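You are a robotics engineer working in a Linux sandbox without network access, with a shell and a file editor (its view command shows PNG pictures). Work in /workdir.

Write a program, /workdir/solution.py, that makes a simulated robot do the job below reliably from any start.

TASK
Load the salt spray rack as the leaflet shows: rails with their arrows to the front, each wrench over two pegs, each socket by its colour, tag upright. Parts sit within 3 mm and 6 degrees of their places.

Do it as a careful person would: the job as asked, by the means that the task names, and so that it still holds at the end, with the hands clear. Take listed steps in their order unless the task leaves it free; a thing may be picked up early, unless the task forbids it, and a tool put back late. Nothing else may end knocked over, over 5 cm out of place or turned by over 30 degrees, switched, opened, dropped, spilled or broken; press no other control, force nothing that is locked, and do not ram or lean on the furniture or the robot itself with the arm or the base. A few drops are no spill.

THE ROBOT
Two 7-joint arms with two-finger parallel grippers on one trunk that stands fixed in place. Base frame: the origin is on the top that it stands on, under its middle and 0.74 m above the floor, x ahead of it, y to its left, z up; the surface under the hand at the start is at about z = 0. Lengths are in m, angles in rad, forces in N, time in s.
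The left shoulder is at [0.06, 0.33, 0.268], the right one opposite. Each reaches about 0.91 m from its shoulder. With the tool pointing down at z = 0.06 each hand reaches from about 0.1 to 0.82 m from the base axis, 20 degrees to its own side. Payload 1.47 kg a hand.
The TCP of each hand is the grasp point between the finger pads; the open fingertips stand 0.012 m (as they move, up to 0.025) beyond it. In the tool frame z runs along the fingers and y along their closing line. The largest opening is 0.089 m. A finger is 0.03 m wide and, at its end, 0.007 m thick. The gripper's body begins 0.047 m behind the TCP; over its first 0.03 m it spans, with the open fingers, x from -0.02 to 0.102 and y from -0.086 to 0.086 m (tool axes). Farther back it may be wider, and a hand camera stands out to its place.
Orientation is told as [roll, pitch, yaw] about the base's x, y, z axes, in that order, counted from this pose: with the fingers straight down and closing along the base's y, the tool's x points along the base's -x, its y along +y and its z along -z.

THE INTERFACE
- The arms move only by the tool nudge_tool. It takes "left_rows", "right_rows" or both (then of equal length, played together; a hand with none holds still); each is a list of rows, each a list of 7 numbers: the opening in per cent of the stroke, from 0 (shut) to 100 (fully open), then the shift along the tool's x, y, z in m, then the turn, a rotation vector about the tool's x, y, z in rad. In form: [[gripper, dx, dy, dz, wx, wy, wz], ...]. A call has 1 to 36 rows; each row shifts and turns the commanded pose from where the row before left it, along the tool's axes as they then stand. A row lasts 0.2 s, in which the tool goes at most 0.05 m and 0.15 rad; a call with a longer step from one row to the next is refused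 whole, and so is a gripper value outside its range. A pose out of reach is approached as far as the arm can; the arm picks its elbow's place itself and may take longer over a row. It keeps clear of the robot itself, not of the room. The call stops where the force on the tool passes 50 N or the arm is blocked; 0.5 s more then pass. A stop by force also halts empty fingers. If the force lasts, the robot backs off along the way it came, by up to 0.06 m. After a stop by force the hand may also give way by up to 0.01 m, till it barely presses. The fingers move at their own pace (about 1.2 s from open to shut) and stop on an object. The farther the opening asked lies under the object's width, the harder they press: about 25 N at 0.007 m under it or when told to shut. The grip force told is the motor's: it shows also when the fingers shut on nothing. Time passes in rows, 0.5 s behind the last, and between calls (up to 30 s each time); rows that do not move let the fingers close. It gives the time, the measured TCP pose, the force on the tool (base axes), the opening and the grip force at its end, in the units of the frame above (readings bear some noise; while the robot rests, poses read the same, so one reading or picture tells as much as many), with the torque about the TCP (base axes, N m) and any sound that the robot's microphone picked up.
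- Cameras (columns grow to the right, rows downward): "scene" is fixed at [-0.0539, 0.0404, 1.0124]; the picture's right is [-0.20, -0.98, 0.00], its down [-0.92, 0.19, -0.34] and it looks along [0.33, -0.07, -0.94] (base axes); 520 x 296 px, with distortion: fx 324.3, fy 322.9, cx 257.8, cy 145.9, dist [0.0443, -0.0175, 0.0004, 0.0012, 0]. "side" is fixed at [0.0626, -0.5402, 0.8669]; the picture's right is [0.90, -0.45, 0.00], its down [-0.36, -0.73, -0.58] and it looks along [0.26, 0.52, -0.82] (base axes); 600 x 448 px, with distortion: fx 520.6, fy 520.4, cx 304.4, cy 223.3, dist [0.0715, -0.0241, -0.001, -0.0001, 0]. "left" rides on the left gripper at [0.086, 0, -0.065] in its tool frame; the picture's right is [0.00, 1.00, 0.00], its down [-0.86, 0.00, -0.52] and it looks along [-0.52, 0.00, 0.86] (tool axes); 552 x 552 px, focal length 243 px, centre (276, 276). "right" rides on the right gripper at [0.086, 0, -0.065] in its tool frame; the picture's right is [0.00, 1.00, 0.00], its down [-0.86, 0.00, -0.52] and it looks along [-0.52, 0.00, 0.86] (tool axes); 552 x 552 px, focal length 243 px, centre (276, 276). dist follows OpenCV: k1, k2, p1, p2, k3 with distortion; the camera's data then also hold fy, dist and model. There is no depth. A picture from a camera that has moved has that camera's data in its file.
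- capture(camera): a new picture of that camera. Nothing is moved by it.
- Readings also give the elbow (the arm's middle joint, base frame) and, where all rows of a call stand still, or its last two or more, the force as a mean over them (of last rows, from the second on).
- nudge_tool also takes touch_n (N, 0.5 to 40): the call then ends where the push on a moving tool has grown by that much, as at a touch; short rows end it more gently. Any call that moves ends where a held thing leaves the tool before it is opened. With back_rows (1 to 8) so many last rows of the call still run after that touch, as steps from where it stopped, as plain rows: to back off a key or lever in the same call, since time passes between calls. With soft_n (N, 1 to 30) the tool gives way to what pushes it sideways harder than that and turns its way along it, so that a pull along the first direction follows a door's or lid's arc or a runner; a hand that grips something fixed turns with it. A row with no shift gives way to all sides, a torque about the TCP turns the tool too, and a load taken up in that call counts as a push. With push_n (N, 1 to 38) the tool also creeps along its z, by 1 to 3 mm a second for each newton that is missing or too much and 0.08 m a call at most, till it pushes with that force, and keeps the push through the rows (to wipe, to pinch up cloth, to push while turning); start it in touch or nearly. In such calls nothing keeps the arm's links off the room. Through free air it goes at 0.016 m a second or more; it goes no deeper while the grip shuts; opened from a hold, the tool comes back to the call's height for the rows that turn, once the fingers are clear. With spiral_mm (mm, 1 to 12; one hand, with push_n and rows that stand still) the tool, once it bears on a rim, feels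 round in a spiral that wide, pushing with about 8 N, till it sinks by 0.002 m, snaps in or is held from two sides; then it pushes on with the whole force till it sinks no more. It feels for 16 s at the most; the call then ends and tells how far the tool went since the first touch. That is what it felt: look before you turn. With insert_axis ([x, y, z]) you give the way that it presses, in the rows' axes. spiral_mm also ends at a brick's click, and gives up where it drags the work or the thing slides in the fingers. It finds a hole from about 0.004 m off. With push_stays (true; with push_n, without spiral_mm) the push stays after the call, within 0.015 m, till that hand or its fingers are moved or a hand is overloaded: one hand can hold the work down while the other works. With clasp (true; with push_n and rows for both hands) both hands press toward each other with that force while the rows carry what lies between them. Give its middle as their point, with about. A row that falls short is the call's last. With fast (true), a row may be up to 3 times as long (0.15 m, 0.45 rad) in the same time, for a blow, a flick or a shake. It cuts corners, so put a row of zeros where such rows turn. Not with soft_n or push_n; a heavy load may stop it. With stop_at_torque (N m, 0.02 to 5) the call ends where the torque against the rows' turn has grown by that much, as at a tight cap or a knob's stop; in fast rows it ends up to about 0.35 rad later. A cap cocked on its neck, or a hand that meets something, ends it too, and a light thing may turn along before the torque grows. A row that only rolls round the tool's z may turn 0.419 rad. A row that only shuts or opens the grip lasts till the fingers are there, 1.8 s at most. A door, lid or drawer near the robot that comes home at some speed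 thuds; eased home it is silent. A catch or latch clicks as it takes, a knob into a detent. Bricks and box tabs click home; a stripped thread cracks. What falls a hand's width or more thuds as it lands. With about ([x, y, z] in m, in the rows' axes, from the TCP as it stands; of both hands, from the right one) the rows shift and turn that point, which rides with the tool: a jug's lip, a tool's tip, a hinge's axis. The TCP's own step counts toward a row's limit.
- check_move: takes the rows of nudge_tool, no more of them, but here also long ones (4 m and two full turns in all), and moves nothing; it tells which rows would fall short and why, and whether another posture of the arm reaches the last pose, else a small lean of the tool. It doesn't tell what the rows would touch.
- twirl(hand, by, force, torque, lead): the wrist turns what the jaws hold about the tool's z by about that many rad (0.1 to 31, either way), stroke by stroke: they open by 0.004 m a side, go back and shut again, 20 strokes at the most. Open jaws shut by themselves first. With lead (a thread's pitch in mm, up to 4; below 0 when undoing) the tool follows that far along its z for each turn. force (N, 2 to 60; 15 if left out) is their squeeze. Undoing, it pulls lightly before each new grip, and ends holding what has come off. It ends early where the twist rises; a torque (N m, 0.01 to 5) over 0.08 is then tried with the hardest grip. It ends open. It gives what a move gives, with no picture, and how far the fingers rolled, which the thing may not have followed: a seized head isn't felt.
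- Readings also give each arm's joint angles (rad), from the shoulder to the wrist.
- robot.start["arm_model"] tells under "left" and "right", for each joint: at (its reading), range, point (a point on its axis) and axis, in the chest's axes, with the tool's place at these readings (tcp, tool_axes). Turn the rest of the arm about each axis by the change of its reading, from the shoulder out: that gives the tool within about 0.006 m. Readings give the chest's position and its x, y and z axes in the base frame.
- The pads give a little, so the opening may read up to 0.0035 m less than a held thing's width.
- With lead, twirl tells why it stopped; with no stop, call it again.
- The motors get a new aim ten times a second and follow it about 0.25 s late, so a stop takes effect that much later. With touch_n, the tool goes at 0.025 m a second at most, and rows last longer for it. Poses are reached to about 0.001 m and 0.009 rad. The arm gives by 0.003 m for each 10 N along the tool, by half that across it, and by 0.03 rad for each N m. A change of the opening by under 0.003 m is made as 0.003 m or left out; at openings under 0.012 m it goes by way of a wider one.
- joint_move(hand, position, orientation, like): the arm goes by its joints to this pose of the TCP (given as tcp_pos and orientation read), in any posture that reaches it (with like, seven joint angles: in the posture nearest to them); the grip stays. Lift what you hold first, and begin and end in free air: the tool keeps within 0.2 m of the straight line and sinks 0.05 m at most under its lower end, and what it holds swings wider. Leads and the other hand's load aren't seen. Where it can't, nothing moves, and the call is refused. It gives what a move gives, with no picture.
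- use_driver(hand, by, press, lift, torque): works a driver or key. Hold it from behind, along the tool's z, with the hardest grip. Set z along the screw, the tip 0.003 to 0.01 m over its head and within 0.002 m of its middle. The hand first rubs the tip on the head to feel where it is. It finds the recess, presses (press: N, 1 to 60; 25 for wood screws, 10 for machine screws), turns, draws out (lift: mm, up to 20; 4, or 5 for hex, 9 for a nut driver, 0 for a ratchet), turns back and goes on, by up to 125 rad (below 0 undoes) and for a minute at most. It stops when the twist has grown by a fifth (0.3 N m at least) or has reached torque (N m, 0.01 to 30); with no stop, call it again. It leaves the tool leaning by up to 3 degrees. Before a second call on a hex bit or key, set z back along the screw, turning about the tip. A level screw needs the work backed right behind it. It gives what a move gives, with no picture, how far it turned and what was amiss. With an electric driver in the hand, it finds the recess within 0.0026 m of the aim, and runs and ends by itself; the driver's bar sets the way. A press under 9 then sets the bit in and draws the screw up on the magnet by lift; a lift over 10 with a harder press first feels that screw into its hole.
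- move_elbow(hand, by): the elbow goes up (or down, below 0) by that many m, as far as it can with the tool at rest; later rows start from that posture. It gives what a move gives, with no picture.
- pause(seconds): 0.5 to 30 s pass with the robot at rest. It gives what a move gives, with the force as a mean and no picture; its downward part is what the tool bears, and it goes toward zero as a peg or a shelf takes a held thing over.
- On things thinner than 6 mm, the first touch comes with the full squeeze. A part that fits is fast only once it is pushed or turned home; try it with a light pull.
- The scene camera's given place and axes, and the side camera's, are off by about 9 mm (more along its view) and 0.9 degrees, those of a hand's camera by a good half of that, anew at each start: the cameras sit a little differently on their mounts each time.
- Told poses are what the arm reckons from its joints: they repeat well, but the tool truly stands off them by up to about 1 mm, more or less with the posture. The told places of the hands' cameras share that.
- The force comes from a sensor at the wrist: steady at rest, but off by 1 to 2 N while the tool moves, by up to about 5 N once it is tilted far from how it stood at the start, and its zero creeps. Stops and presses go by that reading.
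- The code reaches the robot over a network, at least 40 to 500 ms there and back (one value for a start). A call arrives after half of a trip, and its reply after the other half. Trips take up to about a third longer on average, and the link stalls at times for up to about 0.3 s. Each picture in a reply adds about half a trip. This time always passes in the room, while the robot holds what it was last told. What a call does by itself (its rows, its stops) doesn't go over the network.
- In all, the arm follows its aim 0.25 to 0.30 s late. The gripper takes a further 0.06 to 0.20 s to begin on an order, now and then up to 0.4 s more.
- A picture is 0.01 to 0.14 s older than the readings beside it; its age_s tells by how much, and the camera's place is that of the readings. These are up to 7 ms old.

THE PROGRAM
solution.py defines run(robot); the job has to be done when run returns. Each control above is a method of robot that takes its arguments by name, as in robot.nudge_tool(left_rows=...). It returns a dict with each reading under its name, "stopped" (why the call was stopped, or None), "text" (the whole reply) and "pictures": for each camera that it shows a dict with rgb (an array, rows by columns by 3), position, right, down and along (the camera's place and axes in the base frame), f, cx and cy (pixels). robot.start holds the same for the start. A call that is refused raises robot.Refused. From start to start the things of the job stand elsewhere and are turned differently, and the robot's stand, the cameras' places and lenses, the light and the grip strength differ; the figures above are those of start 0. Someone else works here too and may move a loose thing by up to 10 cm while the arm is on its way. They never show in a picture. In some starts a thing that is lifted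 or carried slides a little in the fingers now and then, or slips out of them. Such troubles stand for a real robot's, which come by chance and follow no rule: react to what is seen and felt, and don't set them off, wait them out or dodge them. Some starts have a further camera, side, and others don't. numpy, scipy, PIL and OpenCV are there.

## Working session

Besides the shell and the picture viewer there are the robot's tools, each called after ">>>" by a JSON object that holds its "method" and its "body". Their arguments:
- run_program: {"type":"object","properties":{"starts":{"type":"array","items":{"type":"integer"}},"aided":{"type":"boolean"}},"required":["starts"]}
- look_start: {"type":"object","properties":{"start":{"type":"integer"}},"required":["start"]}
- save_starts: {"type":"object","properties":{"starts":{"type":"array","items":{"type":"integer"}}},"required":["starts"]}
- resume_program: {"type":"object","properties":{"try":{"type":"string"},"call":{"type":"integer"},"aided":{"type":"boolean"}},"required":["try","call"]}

Start 0 reads:
time_s: 0.0
left_tcp_pos: [0.3786, 0.0988, 0.3306]
left_orientation: [-0.002, 0.0, 0.0]
left_wrist_force: [0.0, 0.0, 0.0]
left_wrist_torque: [0.0, 0.0, 0.0]
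left_finger_gap: 0.0889
left_grip_force: 0.1
left_joint angles: [1.004, -0.307, -0.318, 2.042, -0.096, 1.391, -2.426]
left_elbow: [0.0521, 0.373, 0.562]
right_tcp_pos: [0.5497, -0.3294, 0.2159]
right_orientation: [0.002, 0.0, 0.001]
right_wrist_force: [0.0, 0.0, 0.0]
right_wrist_torque: [0.0, 0.0, 0.0]
right_finger_gap: 0.0889
right_grip_force: 0.0
right_joint angles: [-1.213, 1.18, 1.831, 1.888, -1.115, 1.677, -2.391]
right_elbow: [0.2, -0.5609, 0.392]
chest position: [-0.0, 0.0, 0.2678]
chest axes: [[1.0, 0.0, 0.0], [0.0, 1.0, 0.0], [0.0, 0.0, 1.0]]
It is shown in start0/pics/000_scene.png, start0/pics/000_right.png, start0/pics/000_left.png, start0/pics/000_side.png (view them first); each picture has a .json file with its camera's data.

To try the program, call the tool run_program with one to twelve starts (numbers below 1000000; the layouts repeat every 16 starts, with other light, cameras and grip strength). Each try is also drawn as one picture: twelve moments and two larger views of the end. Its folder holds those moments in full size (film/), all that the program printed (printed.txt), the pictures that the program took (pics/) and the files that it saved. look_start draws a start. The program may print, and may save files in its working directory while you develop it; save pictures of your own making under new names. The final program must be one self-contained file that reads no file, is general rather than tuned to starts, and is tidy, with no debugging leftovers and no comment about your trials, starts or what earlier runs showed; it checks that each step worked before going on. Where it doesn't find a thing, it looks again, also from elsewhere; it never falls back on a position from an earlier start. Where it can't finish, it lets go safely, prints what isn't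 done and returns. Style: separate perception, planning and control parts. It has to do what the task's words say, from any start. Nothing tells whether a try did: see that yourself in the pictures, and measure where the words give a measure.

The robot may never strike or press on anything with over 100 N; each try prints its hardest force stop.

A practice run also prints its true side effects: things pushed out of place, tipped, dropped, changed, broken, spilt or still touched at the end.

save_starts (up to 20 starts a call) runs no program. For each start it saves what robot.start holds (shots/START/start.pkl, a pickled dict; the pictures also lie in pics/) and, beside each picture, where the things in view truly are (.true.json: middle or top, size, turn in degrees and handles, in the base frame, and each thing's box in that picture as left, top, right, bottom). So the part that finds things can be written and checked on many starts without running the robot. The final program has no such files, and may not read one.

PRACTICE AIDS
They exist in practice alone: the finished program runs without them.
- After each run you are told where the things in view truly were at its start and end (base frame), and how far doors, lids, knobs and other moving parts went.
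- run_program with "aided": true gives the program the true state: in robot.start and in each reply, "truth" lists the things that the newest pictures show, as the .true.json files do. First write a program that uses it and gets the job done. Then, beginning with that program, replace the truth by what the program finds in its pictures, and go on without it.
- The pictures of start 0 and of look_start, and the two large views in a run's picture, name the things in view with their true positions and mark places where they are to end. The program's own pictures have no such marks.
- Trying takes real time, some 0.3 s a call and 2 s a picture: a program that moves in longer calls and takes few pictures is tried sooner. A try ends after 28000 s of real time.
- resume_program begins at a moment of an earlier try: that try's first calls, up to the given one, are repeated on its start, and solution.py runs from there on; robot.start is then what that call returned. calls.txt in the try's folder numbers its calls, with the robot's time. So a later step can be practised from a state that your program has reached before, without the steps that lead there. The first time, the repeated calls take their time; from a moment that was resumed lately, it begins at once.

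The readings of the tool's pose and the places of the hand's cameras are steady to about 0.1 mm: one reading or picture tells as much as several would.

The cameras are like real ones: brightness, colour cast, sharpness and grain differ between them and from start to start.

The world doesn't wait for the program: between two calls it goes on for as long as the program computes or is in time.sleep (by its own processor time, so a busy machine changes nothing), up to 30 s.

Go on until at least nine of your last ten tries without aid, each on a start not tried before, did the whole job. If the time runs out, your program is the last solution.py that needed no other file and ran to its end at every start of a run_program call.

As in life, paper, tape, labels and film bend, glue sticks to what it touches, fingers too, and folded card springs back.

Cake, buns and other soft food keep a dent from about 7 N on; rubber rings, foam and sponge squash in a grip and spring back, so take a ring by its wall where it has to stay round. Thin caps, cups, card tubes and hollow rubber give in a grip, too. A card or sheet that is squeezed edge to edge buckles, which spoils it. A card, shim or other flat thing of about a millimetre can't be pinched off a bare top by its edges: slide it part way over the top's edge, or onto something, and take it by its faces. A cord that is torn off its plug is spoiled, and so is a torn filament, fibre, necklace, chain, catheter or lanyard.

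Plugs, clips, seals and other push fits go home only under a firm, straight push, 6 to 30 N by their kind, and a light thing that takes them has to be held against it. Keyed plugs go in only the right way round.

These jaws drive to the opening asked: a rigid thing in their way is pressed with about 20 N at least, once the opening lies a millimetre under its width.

```bash
cd /workdir; ls -laR . | head -50; for f in start0/pics/*.json; do echo $f; cat $f; echo; done; nproc; free -g; python3 -c "import numpy, scipy, cv2, PIL, sys; print(numpy.__version__, scipy.__version__, cv2.__version__, PIL.__version__, sys.version)"; pip list 2>/dev/null
```

```text
.:
total 16
drwxr-xr-x  4 agent agent 4096 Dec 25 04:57 .
drwxr-xr-x 22 root  root  4096 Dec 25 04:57 ..
drwxr-xr-x  2 agent agent 4096 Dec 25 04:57 pics
drwxr-xr-x  3 agent agent 4096 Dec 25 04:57 start0

./pics:
total 8
drwxr-xr-x 2 agent agent 4096 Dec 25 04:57 .
drwxr-xr-x 4 agent agent 4096 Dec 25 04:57 ..

./start0:
total 12
drwxr-xr-x 3 agent agent 4096 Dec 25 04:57 .
drwxr-xr-x 4 agent agent 4096 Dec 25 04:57 ..
drwxr-xr-x 2 agent agent 4096 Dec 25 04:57 pics

./start0/pics:
total 1440
drwxr-xr-x 2 agent agent   4096 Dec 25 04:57 .
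drwxr-xr-x 3 agent agent   4096 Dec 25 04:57 ..
-rw-r--r-- 1 agent agent    194 Jan  1  1970 000_left.json
-rw-r--r-- 1 agent agent 395998 Jan  1  1970 000_left.png
-rw-r--r-- 1 agent agent    194 Jan  1  1970 000_right.json
-rw-r--r-- 1 agent agent 348817 Jan  1  1970 000_right.png
-rw-r--r-- 1 agent agent    275 Jan  1  1970 000_scene.json
-rw-r--r-- 1 agent agent 226447 Jan  1  1970 000_scene.png
-rw-r--r-- 1 agent agent    276 Jan  1  1970 000_side.json
-rw-r--r-- 1 agent agent 466996 Jan  1  1970 000_side.png
start0/pics/000_left.json
{"position": [0.2919, 0.099, 0.3955], "right": [0.0005, 1.0, -0.0011], "down": [0.8552, 0.0002, 0.5182], "along": [0.5182, -0.0012, -0.8552], "f": 243.2, "cx": 276.0, "cy": 276.0, "age_s": 0.05}
start0/pics/000_right.json
{"position": [0.4628, -0.3293, 0.2809], "right": [-0.0015, 1.0, 0.0011], "down": [0.855, 0.0006, 0.5186], "along": [0.5186, 0.0017, -0.855], "f": 243.2, "cx": 276.0, "cy": 276.0, "age_s": 0.039}
start0/pics/000_scene.json
{"position": [-0.0539, 0.0404, 1.0124], "right": [-0.2002, -0.9798, 0.0], "down": [-0.921, 0.1882, -0.3412], "along": [0.3343, -0.0683, -0.94], "f": 324.3, "cx": 257.8, "cy": 145.9, "fy": 322.9, "dist": [0.0443, -0.0175, 0.0004, 0.0012, 0], "model": "radial", "age_s": 0.024}
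start0/pics/000_side.json
{"position": [0.0626, -0.5402, 0.8669], "right": [0.8954, -0.4452, 0.0], "down": [-0.3637, -0.7316, -0.5766], "along": [0.2567, 0.5163, -0.817], "f": 520.6, "cx": 304.4, "cy": 223.3, "fy": 520.4, "dist": [0.0715, -0.0241, -0.001, -0.0001, 0], "model": "radial", "age_s": 0.04}
2
               total        used        free      shared  buff/cache   available
Mem:               3           0           3           0           0           3
Swap:              0           0           0
2.3.5 1.16.1 4.12.0 12.3.0 3.13.15 (main, Aug  5 2026, 12:25:43) [GCC 15.3.0]
```

View /workdir/start0/pics/000_scene.png

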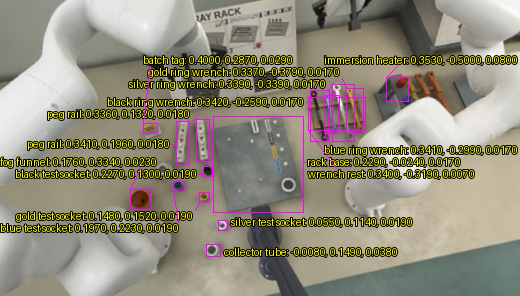

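View /workdir/start0/pics/000_right.png

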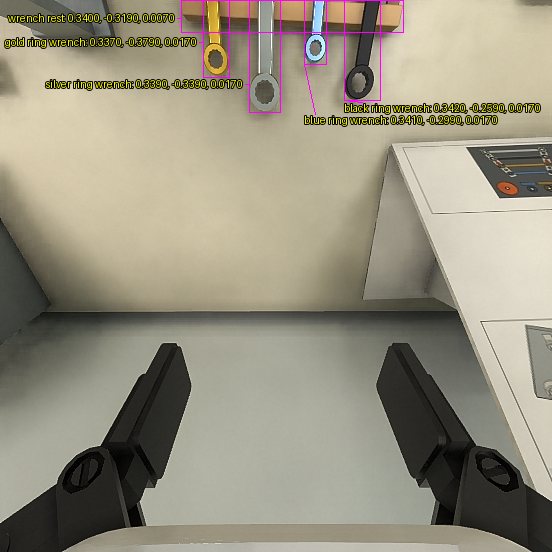

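View /workdir/start0/pics/000_left.png

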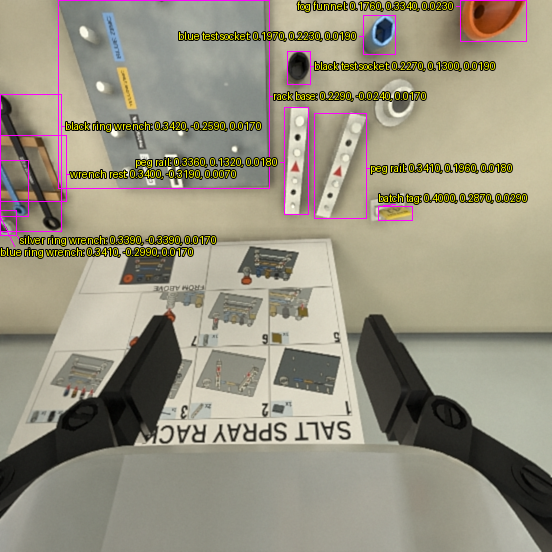

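View /workdir/start0/pics/000_side.png

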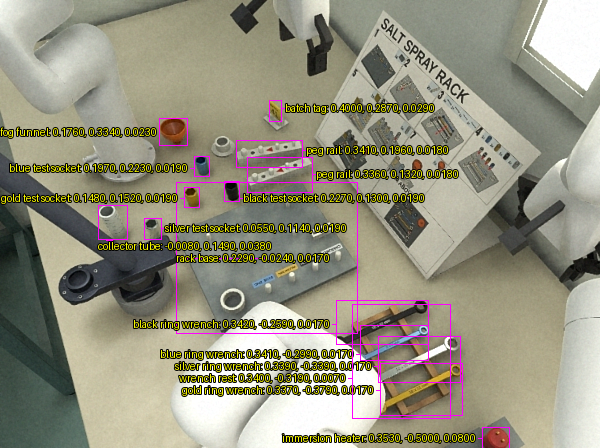

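>>> {"method": "save_starts", "body": {"starts": [0,1,2,3,4,5,6,7,8,9,10,11,12,13,14,15]}}

```text
shots/0: start.pkl, pics/000_scene.true.json, pics/000_right.true.json, pics/000_left.true.json, pics/000_side.true.json
shots/1: start.pkl, pics/000_scene.true.json, pics/000_right.true.json, pics/000_left.true.json, pics/000_side.true.json
shots/2: start.pkl, pics/000_scene.true.json, pics/000_right.true.json, pics/000_left.true.json, pics/000_side.true.json
shots/3: start.pkl, pics/000_scene.true.json, pics/000_right.true.json, pics/000_left.true.json, pics/000_side.true.json
shots/4: start.pkl, pics/000_scene.true.json, pics/000_right.true.json, pics/000_left.true.json, pics/000_side.true.json
shots/5: start.pkl, pics/000_scene.true.json, pics/000_right.true.json, pics/000_left.true.json, pics/000_side.true.json
shots/6: start.pkl, pics/000_scene.true.json, pics/000_right.true.json, pics/000_left.true.json, pics/000_side.true.json
shots/7: start.pkl, pics/000_scene.true.json, pics/000_right.true.json, pics/000_left.true.json, pics/000_side.true.json
shots/8: start.pkl, pics/000_scene.true.json, pics/000_right.true.json, pics/000_left.true.json, pics/000_side.true.json
shots/9: start.pkl, pics/000_scene.true.json, pics/000_right.true.json, pics/000_left.true.json, pics/000_side.true.json
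shots/10: start.pkl, pics/000_scene.true.json, pics/000_right.true.json, pics/000_left.true.json, pics/000_side.true.json
shots/11: start.pkl, pics/000_scene.true.json, pics/000_right.true.json, pics/000_left.true.json, pics/000_side.true.json
shots/12: start.pkl, pics/000_scene.true.json, pics/000_right.true.json, pics/000_left.true.json, pics/000_side.true.json
shots/13: start.pkl, pics/000_scene.true.json, pics/000_right.true.json, pics/000_left.true.json, pics/000_side.true.json
shots/14: start.pkl, pics/000_scene.true.json, pics/000_right.true.json, pics/000_left.true.json, pics/000_side.true.json
shots/15: start.pkl, pics/000_scene.true.json, pics/000_right.true.json, pics/000_left.true.json, pics/000_side.true.json
```

>>> {"method": "look_start", "body": {"start": 1}}

```text
time_s: 0.0
left_tcp_pos: [0.4624, 0.0152, 0.3234]
left_orientation: [0.0, 0.0, 0.0]
left_wrist_force: [0.0, 0.0, 0.0]
left_wrist_torque: [0.0, 0.0, 0.0]
left_finger_gap: 0.0888
left_grip_force: 0.0
left_joint angles: [0.463, 0.112, 0.216, 1.637, -0.024, 1.395, -2.459]
left_elbow: [0.1301, 0.2829, 0.554]
right_tcp_pos: [0.3974, -0.3513, 0.322]
right_orientation: [0.0, 0.0, 0.002]
right_wrist_force: [0.0, 0.0, 0.0]
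right_wrist_torque: [0.0, 0.0, 0.0]
right_finger_gap: 0.0888
right_grip_force: 0.0
right_joint angles: [-0.969, -0.654, 0.656, 2.208, 0.382, 1.487, 2.688]
right_elbow: [0.0039, -0.192, 0.5261]
chest position: [-0.0, -0.0, 0.2677]
chest axes: [[1.0, 0.0, 0.0], [0.0, 1.0, 0.0], [0.0, 0.0, 1.0]]
pictures: runs/002_start1/pics/000_scene.png, runs/002_start1/pics/000_right.png, runs/002_start1/pics/000_left.png, runs/002_start1/pics/000_side.png
```

```bash
cd /workdir; ls shots/0 shots/0/pics; cat shots/0/pics/000_side.true.json; echo; python3 -c "
import pickle
d=pickle.load(open('shots/0/start.pkl','rb'))
for k,v in d.items():
    if k=='pictures':
        for c,p in v.items(): print(c,{a:(b if a!='rgb' else b.shape) for a,b in p.items()})
    else: print(k,repr(v))
"
```

```text
shots/0:
pics
start.pkl

shots/0/pics:
000_left.json
000_left.png
000_left.true.json
000_right.json
000_right.png
000_right.true.json
000_scene.json
000_scene.png
000_scene.true.json
000_side.json
000_side.png
000_side.true.json
{"time_s": 0.0, "things": [{"name": "rack base", "centre": [0.229, -0.024, 0.017], "size": [0.276, 0.232, 0.034], "yaw": -179.0, "tilt": 0, "foot_top_z": [0.0, 0.034], "box": [176, 182, 357, 333]}, {"name": "peg rail", "centre": [0.336, 0.132, 0.018], "size": [0.022, 0.14, 0.036], "yaw": -92.0, "tilt": 0, "foot_top_z": [0.0, 0.036], "box": [247, 157, 312, 192]}, {"name": "peg rail", "centre": [0.341, 0.196, 0.018], "size": [0.022, 0.14, 0.036], "yaw": -104.0, "tilt": 0, "foot_top_z": [0.0, 0.036], "box": [236, 140, 302, 167]}, {"name": "silver ring wrench", "centre": [0.339, -0.339, 0.017], "size": [0.206, 0.025, 0.009], "yaw": -2.0, "tilt": 0, "foot_top_z": [0.012, 0.021], "box": [378, 336, 460, 382]}, {"name": "silver test socket", "centre": [0.055, 0.114, 0.019], "size":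 [0.026, 0.026, 0.038], "yaw": -63.0, "tilt": 0, "foot_top_z": [0.0, 0.038], "box": [144, 218, 161, 239]}, {"name": "black ring wrench", "centre": [0.342, -0.259, 0.017], "size": [0.183, 0.022, 0.009], "yaw": -2.0, "tilt": 0, "foot_top_z": [0.012, 0.021], "box": [336, 300, 428, 344]}, {"name": "black test socket", "centre": [0.227, 0.13, 0.019], "size": [0.026, 0.026, 0.038], "yaw": -79.0, "tilt": 0, "foot_top_z": [0.0, 0.038], "box": [224, 181, 239, 201]}, {"name": "gold ring wrench", "centre": [0.337, -0.379, 0.017], "size": [0.16, 0.019, 0.008], "yaw": -2.0, "tilt": 0, "foot_top_z": [0.013, 0.021], "box": [380, 363, 462, 415]}, {"name": "gold test socket", "centre": [0.148, 0.152, 0.019], "size": [0.026, 0.026, 0.038], "yaw": -110.0, "tilt": 0, "foot_top_z": [0.0, 0.038], "box": [184, 187, 199, 207]}, {"name": "blue ring wrench", "centre": [0.341, -0.299, 0.017], "size": [0.137, 0.016, 0.007], "yaw": -2.0, "tilt": 0, "foot_top_z": [0.013, 0.02], "box": [360, 325, 428, 360]}, {"name": "blue test socket", "centre": [0.197, 0.223, 0.019], "size": [0.026, 0.026, 0.038], "yaw": -86.0, "tilt": 0, "foot_top_z": [0.0, 0.038], "box": [194, 156, 209, 176]}, {"name": "collector tube", "centre": [-0.008, 0.149, 0.038], "size": [0.03, 0.03, 0.075], "yaw": 13.0, "tilt": 0, "foot_top_z": [0.0, 0.075], "box": [98, 205, 127, 239]}, {"name": "fog funnel", "centre": [0.176, 0.334, 0.023], "size": [0.056, 0.056, 0.046], "yaw": -152.0, "tilt": 0, "foot_top_z": [0.0, 0.046], "box": [159, 118, 187, 145]}, {"name": "batch tag", "centre": [0.4, 0.287, 0.029], "size": [0.036, 0.004, 0.046], "yaw": -77.0, "tilt": 0, "foot_top_z": [0.006, 0.052], "box": [269, 100, 281, 121]}, {"name": "immersion heater", "centre": [0.353, -0.5, 0.08], "size": [0.026, 0.026, 0.136], "yaw": -90.0, "tilt": 0, "foot_top_z":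 [0.012, 0.148], "box": [482, 427, 509, 451]}, {"name": "wrench rest", "centre": [0.34, -0.319, 0.007], "size": [0.17, 0.087, 0.014], "yaw": -92.0, "tilt": 0, "foot_top_z": [0.0, 0.014], "box": [352, 304, 450, 418]}]}
stopped None
text 'time_s: 0.0\nleft_tcp_pos: [0.3786, 0.0988, 0.3306]\nleft_orientation: [-0.002, 0.0, 0.0]\nleft_wrist_force: [0.0, 0.0, 0.0]\nleft_wrist_torque: [0.0, 0.0, 0.0]\nleft_finger_gap: 0.0889\nleft_grip_force: 0.1\nleft_joint angles: [1.004, -0.307, -0.318, 2.042, -0.096, 1.391, -2.426]\nleft_elbow: [0.0521, 0.373, 0.562]\nright_tcp_pos: [0.5497, -0.3294, 0.2159]\nright_orientation: [0.002, 0.0, 0.001]\nright_wrist_force: [0.0, 0.0, 0.0]\nright_wrist_torque: [0.0, 0.0, 0.0]\nright_finger_gap: 0.0889\nright_grip_force: 0.0\nright_joint angles: [-1.213, 1.18, 1.831, 1.888, -1.115, 1.677, -2.391]\nright_elbow: [0.2, -0.5609, 0.392]\nchest position: [-0.0, 0.0, 0.2678]\nchest axes: [[1.0, 0.0, 0.0], [0.0, 1.0, 0.0], [0.0, 0.0, 1.0]]'
time_s 0.0
left_tcp_pos [0.3786, 0.0988, 0.3306]
left_orientation [-0.002, 0.0, 0.0]
left_wrist_force [0.0, 0.0, 0.0]
left_wrist_torque [0.0, 0.0, 0.0]
left_finger_gap 0.0889
left_grip_force 0.1
left_joint angles [1.004, -0.307, -0.318, 2.042, -0.096, 1.391, -2.426]
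left_elbow [0.0521, 0.373, 0.562]
right_tcp_pos [0.5497, -0.3294, 0.2159]
right_orientation [0.002, 0.0, 0.001]
right_wrist_force [0.0, 0.0, 0.0]
right_wrist_torque [0.0, 0.0, 0.0]
right_finger_gap 0.0889
right_grip_force 0.0
right_joint angles [-1.213, 1.18, 1.831, 1.888, -1.115, 1.677, -2.391]
right_elbow [0.2, -0.5609, 0.392]
chest position [-0.0, 0.0, 0.2678]
chest axes [[1.0, 0.0, 0.0], [0.0, 1.0, 0.0], [0.0, 0.0, 1.0]]
scene {'position': array([-0.0539,  0.0404,  1.0124]), 'right': array([-0.2002, -0.9798,  0.    ]), 'down': array([-0.921 ,  0.1882, -0.3412]), 'along': array([ 0.3343, -0.0683, -0.94  ]), 'f': 324.3, 'cx': 257.8, 'cy': 145.9, 'fy': 322.9, 'dist': array([ 0.0443, -0.0175,  0.0004,  0.0012,  0.    ]), 'model': 'radial', 'age_s': 0.024, 'rgb': (296, 520, 3)}
right {'position': array([ 0.4628, -0.3293,  0.2809]), 'right': array([-0.0015,  1.    ,  0.0011]), 'down': array([8.550e-01, 6.000e-04, 5.186e-01]), 'along': array([ 0.5186,  0.0017, -0.855 ]), 'f': 243.2, 'cx': 276.0, 'cy': 276.0, 'age_s': 0.039, 'rgb': (552, 552, 3)}
left {'position': array([0.2919, 0.099 , 0.3955]), 'right': array([ 5.0e-04,  1.0e+00, -1.1e-03]), 'down': array([8.552e-01, 2.000e-04, 5.182e-01]), 'along': array([ 0.5182, -0.0012, -0.8552]), 'f': 243.2, 'cx': 276.0, 'cy': 276.0, 'age_s': 0.05, 'rgb': (552, 552, 3)}
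side {'position': array([ 0.0626, -0.5402,  0.8669]), 'right': array([ 0.8954, -0.4452,  0.    ]), 'down': array([-0.3637, -0.7316, -0.5766]), 'along': array([ 0.2567,  0.5163, -0.817 ]), 'f': 520.6, 'cx': 304.4, 'cy': 223.3, 'fy': 520.4, 'dist': array([ 0.0715, -0.0241, -0.001 , -0.0001,  0.    ]), 'model': 'radial', 'age_s': 0.04, 'rgb': (448, 600, 3)}
arm_model {'left': {'at': [1.00339, -0.30718, -0.31835, 2.04273, -0.09564, 1.39155, -2.42531], 'range': [[-3.05433, 3.05433], [-2.02458, 2.05949], [-3.05433, 3.05433], [-0.05236, 3.15905], [-3.05433, 3.05433], [-1.65806, 3.10669], [-3.05433, 3.05433]], 'point': [[0.06, 0.33, 0.0], [0.06, 0.33, 0.0], [0.0124, 0.4047, 0.2793], [0.0518, 0.3735, 0.2944], [0.3213, 0.1488, 0.3095], [0.3213, 0.1488, 0.3095], [0.3786, 0.0988, 0.2125]], 'axis': [[0.0, 0.0, -1.0], [0.8433, 0.5374, 0.0], [0.1625, -0.255, -0.9532], [0.6406, 0.7621, -0.0946], [-0.7423, 0.6461, 0.1776], [0.6564, 0.7544, -0.0006], [-0.0002, 0.001, 1.0]], 'slides': [False, False, False, False, False, False, False], 'tcp': [0.3787, 0.0987, 0.0627], 'tool_axes': [[-1.0, -0.0003, -0.0002], [-0.0003, 1.0, -0.001], [0.0002, -0.001, -1.0]]}, 'right': {'at': [-1.21335, 1.17949, 1.83155, 1.88914, -1.11544, 1.67691, -2.39128], 'range': [[-3.05433, 3.05433], [-2.02458, 2.05949], [-3.05433, 3.05433], [-0.05236, 3.15905], [-3.05433, 3.05433], [-1.65806, 3.10669], [-3.05433, 3.05433]], 'point': [[0.06, -0.33, 0.0], [0.06, -0.33, 0.0], [0.1548, -0.5837, 0.1118], [0.2005, -0.5612, 0.1243], [0.494, -0.3817, 0.1947], [0.494, -0.3817, 0.1947], [0.5495, -0.3297, 0.0978]], 'axis': [[0.0, 0.0, 1.0], [0.9368, 0.3498, 0.0], [0.3234, -0.866, 0.3813], [-0.3703, 0.255, 0.8932], [0.7258, 0.6795, 0.1069], [-0.6835, 0.73, 0.0005], [0.0005, 0.0011, -1.0]], 'slides': [False, False, False, False, False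, False, False], 'tcp': [0.5496, -0.3295, -0.052], 'tool_axes': [[-1.0, -0.0023, -0.0005], [-0.0023, 1.0, 0.0011], [0.0005, 0.0011, -1.0]]}}
```

View /workdir/runs/002_start1/pics/000_side.png

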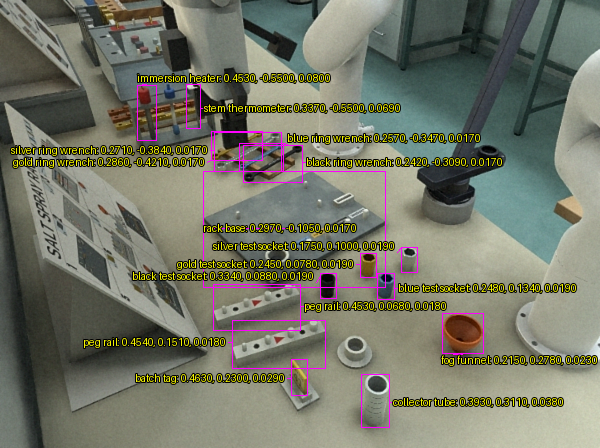

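```bash
cd /workdir; cat > tab.py <<'E'
import json,glob,pickle,sys
import numpy as np
for s in map(int,sys.argv[1:]):
    T={}
    for f in glob.glob(f'shots/{s}/pics/*.true.json'):
        for t in json.load(open(f))['things']:
            T[(t['name'],tuple(t['centre']))]=t
    d=pickle.load(open(f'shots/{s}/start.pkl','rb'))
    print('== start',s,list(d['pictures']), d['left_tcp_pos'],d['right_tcp_pos'],d['chest position'], d['arm_model']['left']['point'][0])
    for k in sorted(T):
        t=T[k]
        ex={a:b for a,b in t.items() if a not in('name','centre','size','yaw','tilt','foot_top_z','box')}
        print('  %-20s'%t['name'],t['centre'],t['size'],t['yaw'],ex if ex else '')
E
python3 tab.py 0 1 2 3 4
```

```text
== start 0 ['scene', 'right', 'left', 'side'] [0.3786, 0.0988, 0.3306] [0.5497, -0.3294, 0.2159] [-0.0, 0.0, 0.2678] [0.06, 0.33, 0.0]
  batch tag            [0.4, 0.287, 0.029] [0.036, 0.004, 0.046] -77.0 
  black ring wrench    [0.342, -0.259, 0.017] [0.183, 0.022, 0.009] -2.0 
  black test socket    [0.227, 0.13, 0.019] [0.026, 0.026, 0.038] -79.0 
  blue ring wrench     [0.341, -0.299, 0.017] [0.137, 0.016, 0.007] -2.0 
  blue test socket     [0.197, 0.223, 0.019] [0.026, 0.026, 0.038] -86.0 
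  collector tube       [-0.008, 0.149, 0.038] [0.03, 0.03, 0.075] 13.0 
  fog funnel           [0.176, 0.334, 0.023] [0.056, 0.056, 0.046] -152.0 
  gold ring wrench     [0.337, -0.379, 0.017] [0.16, 0.019, 0.008] -2.0 
  gold test socket     [0.148, 0.152, 0.019] [0.026, 0.026, 0.038] -110.0 
  immersion heater     [0.353, -0.5, 0.08] [0.026, 0.026, 0.136] -90.0 
  peg rail             [0.336, 0.132, 0.018] [0.022, 0.14, 0.036] -92.0 
  peg rail             [0.341, 0.196, 0.018] [0.022, 0.14, 0.036] -104.0 
  rack base            [0.229, -0.024, 0.017] [0.276, 0.232, 0.034] -179.0 
  silver ring wrench   [0.339, -0.339, 0.017] [0.206, 0.025, 0.009] -2.0 
  silver test socket   [0.055, 0.114, 0.019] [0.026, 0.026, 0.038] -63.0 
  wrench rest          [0.34, -0.319, 0.007] [0.17, 0.087, 0.014] -92.0 
== start 1 ['scene', 'right', 'left', 'side'] [0.4624, 0.0152, 0.3234] [0.3974, -0.3513, 0.322] [-0.0, -0.0, 0.2677] [0.06, 0.33, 0.0]
  batch tag            [0.463, 0.23, 0.029] [0.036, 0.004, 0.046] -87.0 
  black ring wrench    [0.242, -0.309, 0.017] [0.183, 0.022, 0.009] 21.0 
  black test socket    [0.334, 0.088, 0.019] [0.026, 0.026, 0.038] -98.0 
  blue ring wrench     [0.257, -0.347, 0.017] [0.137, 0.016, 0.007] 21.0 
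  blue test socket     [0.248, 0.134, 0.019] [0.026, 0.026, 0.038] -65.0 
  collector tube       [0.393, 0.311, 0.038] [0.03, 0.03, 0.075] 99.0 
  fog funnel           [0.215, 0.278, 0.023] [0.056, 0.056, 0.046] -31.0 
  gold ring wrench     [0.286, -0.421, 0.017] [0.16, 0.019, 0.008] 21.0 
  gold test socket     [0.245, 0.078, 0.019] [0.026, 0.026, 0.038] 45.0 
  immersion heater     [0.453, -0.55, 0.08] [0.026, 0.026, 0.136] -90.0 
  peg rail             [0.453, 0.068, 0.018] [0.022, 0.14, 0.036] -95.0 
  peg rail             [0.454, 0.151, 0.018] [0.022, 0.14, 0.036] -97.0 
  rack base            [0.297, -0.105, 0.017] [0.276, 0.232, 0.034] 10.0 
  silver ring wrench   [0.271, -0.384, 0.017] [0.206, 0.025, 0.009] 21.0 
  silver test socket   [0.175, 0.1, 0.019] [0.026, 0.026, 0.038] -81.0 
  stem thermometer     [0.337, -0.55, 0.069] [0.032, 0.032, 0.113] -90.0 
== start 2 ['scene', 'right', 'left', 'side'] [0.351, 0.174, 0.343] [0.4096, -0.2146, 0.3144] [0.0002, -0.0001, 0.268] [0.06, 0.33, 0.0]
  batch tag            [0.433, 0.341, 0.029] [0.036, 0.004, 0.046] -79.0 
  black ring wrench    [0.446, -0.204, 0.017] [0.183, 0.022, 0.009] 18.0 
  black test socket    [0.34, 0.185, 0.019] [0.026, 0.026, 0.038] -107.0 
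  blue ring wrench     [0.459, -0.242, 0.017] [0.137, 0.016, 0.007] 18.0 
  blue test socket     [0.344, 0.242, 0.019] [0.026, 0.026, 0.038] -104.0 
  collector tube       [0.523, 0.433, 0.038] [0.03, 0.03, 0.075] -21.0 
  fog funnel           [0.207, 0.279, 0.023] [0.056, 0.056, 0.046] -21.0 
  gold ring wrench     [0.483, -0.318, 0.017] [0.16, 0.019, 0.008] 18.0 
  gold test socket     [0.279, 0.191, 0.019] [0.026, 0.026, 0.038] -119.0 
  peg rail             [0.452, 0.253, 0.018] [0.022, 0.14, 0.036] -93.0 
  peg rail             [0.469, 0.186, 0.018] [0.022, 0.14, 0.036] -87.0 
  rack base            [0.315, 0.02, 0.017] [0.276, 0.232, 0.034] -2.0 
  silver ring wrench   [0.471, -0.28, 0.017] [0.206, 0.025, 0.009] 18.0 
  silver test socket   [0.296, 0.296, 0.019] [0.026, 0.026, 0.038] -89.0 
  stem thermometer     [0.337, -0.45, 0.069] [0.032, 0.032, 0.113] -90.0 
  wrench rest          [0.465, -0.261, 0.007] [0.17, 0.087, 0.014] -72.0 
== start 3 ['scene', 'right', 'left', 'side'] [0.452, 0.1007, 0.2583] [0.4796, -0.2806, 0.2448] [0.0002, -0.0001, 0.268] [0.06, 0.33, 0.0]
  batch tag            [0.451, 0.271, 0.029] [0.036, 0.004, 0.046] -108.0 
  black ring wrench    [0.249, -0.252, 0.017] [0.183, 0.022, 0.009] 12.0 
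  black test socket    [0.149, 0.057, 0.019] [0.026, 0.026, 0.038] -82.0 
  blue ring wrench     [0.257, -0.291, 0.017] [0.137, 0.016, 0.007] 12.0 
  blue test socket     [0.223, 0.128, 0.019] [0.026, 0.026, 0.038] -112.0 
  collector tube       [0.09, 0.157, 0.038] [0.03, 0.03, 0.075] -93.0 
  fog funnel           [0.489, 0.374, 0.023] [0.056, 0.056, 0.046] 177.0 
  gold ring wrench     [0.275, -0.369, 0.017] [0.16, 0.019, 0.008] 12.0 
  gold test socket     [0.221, 0.189, 0.019] [0.026, 0.026, 0.038] -107.0 
  immersion heater     [0.403, -0.5, 0.08] [0.026, 0.026, 0.136] -90.0 
  leaflet              [0.615, 0.073, 0.133] [0.42, 0.193, 0.265] -90.0 
  peg rail             [0.336, 0.12, 0.018] [0.022, 0.14, 0.036] -95.0 
  peg rail             [0.406, 0.211, 0.018] [0.022, 0.14, 0.036] -89.0 
  rack base            [0.301, -0.053, 0.017] [0.276, 0.232, 0.034] -91.0 
  silver ring wrench   [0.266, -0.33, 0.017] [0.206, 0.025, 0.009] 12.0 
  silver test socket   [0.158, 0.189, 0.019] [0.026, 0.026, 0.038] -107.0 
== start 4 ['scene', 'right', 'left', 'side'] [0.4635, -0.0003, 0.3336] [0.3714, -0.3765, 0.3288] [-0.0001, -0.0, 0.2681] [0.06, 0.33, 0.0]
  air pipe             [0.395, -0.55, 0.077] [0.024, 0.024, 0.13] -90.0 
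  batch tag            [0.49, 0.23, 0.029] [0.036, 0.004, 0.046] -61.0 
  black ring wrench    [0.259, -0.279, 0.017] [0.183, 0.022, 0.009] 0.0 
  black test socket    [0.323, 0.087, 0.019] [0.026, 0.026, 0.038] -93.0 
  blue ring wrench     [0.259, -0.319, 0.017] [0.137, 0.016, 0.007] 0.0 
  blue test socket     [0.322, 0.136, 0.019] [0.026, 0.026, 0.038] 3.0 
  collector tube       [0.091, 0.143, 0.038] [0.03, 0.03, 0.075] -17.0 
  fog funnel           [0.17, 0.15, 0.023] [0.056, 0.056, 0.046] -23.0 
  gold ring wrench     [0.258, -0.399, 0.017] [0.16, 0.019, 0.008] 0.0 
  gold test socket     [0.266, 0.098, 0.019] [0.026, 0.026, 0.038] -127.0 
  peg rail             [0.449, 0.147, 0.018] [0.022, 0.14, 0.036] -102.0 
  peg rail             [0.559, 0.055, 0.018] [0.022, 0.14, 0.036] -62.0 
  rack base            [0.319, -0.079, 0.017] [0.276, 0.232, 0.034] -174.0 
  silver ring wrench   [0.258, -0.359, 0.017] [0.206, 0.025, 0.009] 0.0 
  silver test socket   [0.267, 0.177, 0.019] [0.026, 0.026, 0.038] -102.0 
  stem thermometer     [0.337, -0.55, 0.069] [0.032, 0.032, 0.113] -90.0 
```

```bash
cd /workdir; mkdir -p v; python3 -c "
import pickle,numpy as np,cv2
ims=[]
for s in range(16):
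    d=pickle.load(open(f'shots/{s}/start.pkl','rb'))
    im=d['pictures']['scene']['rgb'].copy()
    p=d['pictures']['scene']
    print(s,im.shape,p['position'],p['along'],p['f'], 'side' in d['pictures'] and d['pictures']['side']['position'])
    cv2.putText(im,str(s),(5,20),0,0.7,(255,0,0),2)
    ims.append(im)
for k in range(2):
  m=np.vstack([np.hstack(ims[k*8+i*2:k*8+i*2+2]) for i in range(4)])
  cv2.imwrite(f'v/scenes{k}.png',m[...,::-1])
"
```

```text
0 (296, 520, 3) [-0.0539  0.0404  1.0124] [ 0.3343 -0.0683 -0.94  ] 324.3 [ 0.0626 -0.5402  0.8669]
1 (296, 520, 3) [-0.0014  0.1011  0.9976] [ 0.3372 -0.1641 -0.927 ] 358.8 [0.6391 0.594  0.6336]
2 (296, 520, 3) [ 0.0525 -0.0571  1.0793] [ 0.2882  0.0694 -0.9551] 398.5 [0.5487 0.5878 0.9195]
3 (296, 520, 3) [ 0.038  -0.28    1.0562] [ 0.2544  0.2411 -0.9366] 365.1 [ 0.2333 -0.8045  0.6463]
4 (296, 520, 3) [ 0.0731 -0.015   1.0071] [ 0.2578 -0.0771 -0.9631] 346.3 [0.3901 0.6584 0.6156]
5 (296, 520, 3) [-0.0711 -0.0641  1.337 ] [ 0.2823  0.0097 -0.9593] 398.5 [0.3044 0.5733 0.7596]
6 (296, 520, 3) [0.0396 0.1579 1.0058] [ 0.2699 -0.1833 -0.9453] 345.8 [0.511  0.7334 0.6089]
7 (296, 520, 3) [ 0.349  -0.2219  1.3947] [-0.045   0.1831 -0.9821] 398.5 [ 0.0531 -0.7824  0.334 ]
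8 (296, 520, 3) [ 0.0809 -0.0785  1.0362] [ 0.2112  0.0415 -0.9766] 398.5 [0.2323 0.6241 0.7514]
9 (296, 520, 3) [ 0.0311 -0.0784  1.0233] [ 0.2377  0.0571 -0.9697] 398.5 [0.5761 0.6639 0.644 ]
10 (296, 520, 3) [ 0.2831 -0.0509  1.0399] [-0.0259  0.1612 -0.9866] 305.1 [0.0607 0.7629 0.7613]
11 (296, 520, 3) [0.1025 0.0798 1.0385] [ 0.2375 -0.0809 -0.968 ] 356.4 [0.6051 0.5443 0.8339]
12 (296, 520, 3) [ 0.1722 -0.2005  0.9957] [ 0.0628  0.2146 -0.9747] 332.5 [ 0.1325 -0.7675  0.4803]
13 (296, 520, 3) [-0.079  -0.4375  1.4609] [ 0.2215  0.242  -0.9447] 398.5 [ 0.4364 -0.9992  1.2584]
14 (296, 520, 3) [-0.0916 -0.0032  0.7764] [ 0.4484 -0.0207 -0.8936] 197.9 [0.198  0.7685 0.7012]
15 (296, 520, 3) [ 0.1195 -0.0071  1.0499] [ 0.1459  0.0567 -0.9877] 379.0 [ 0.0367 -0.7376  0.3518]
```

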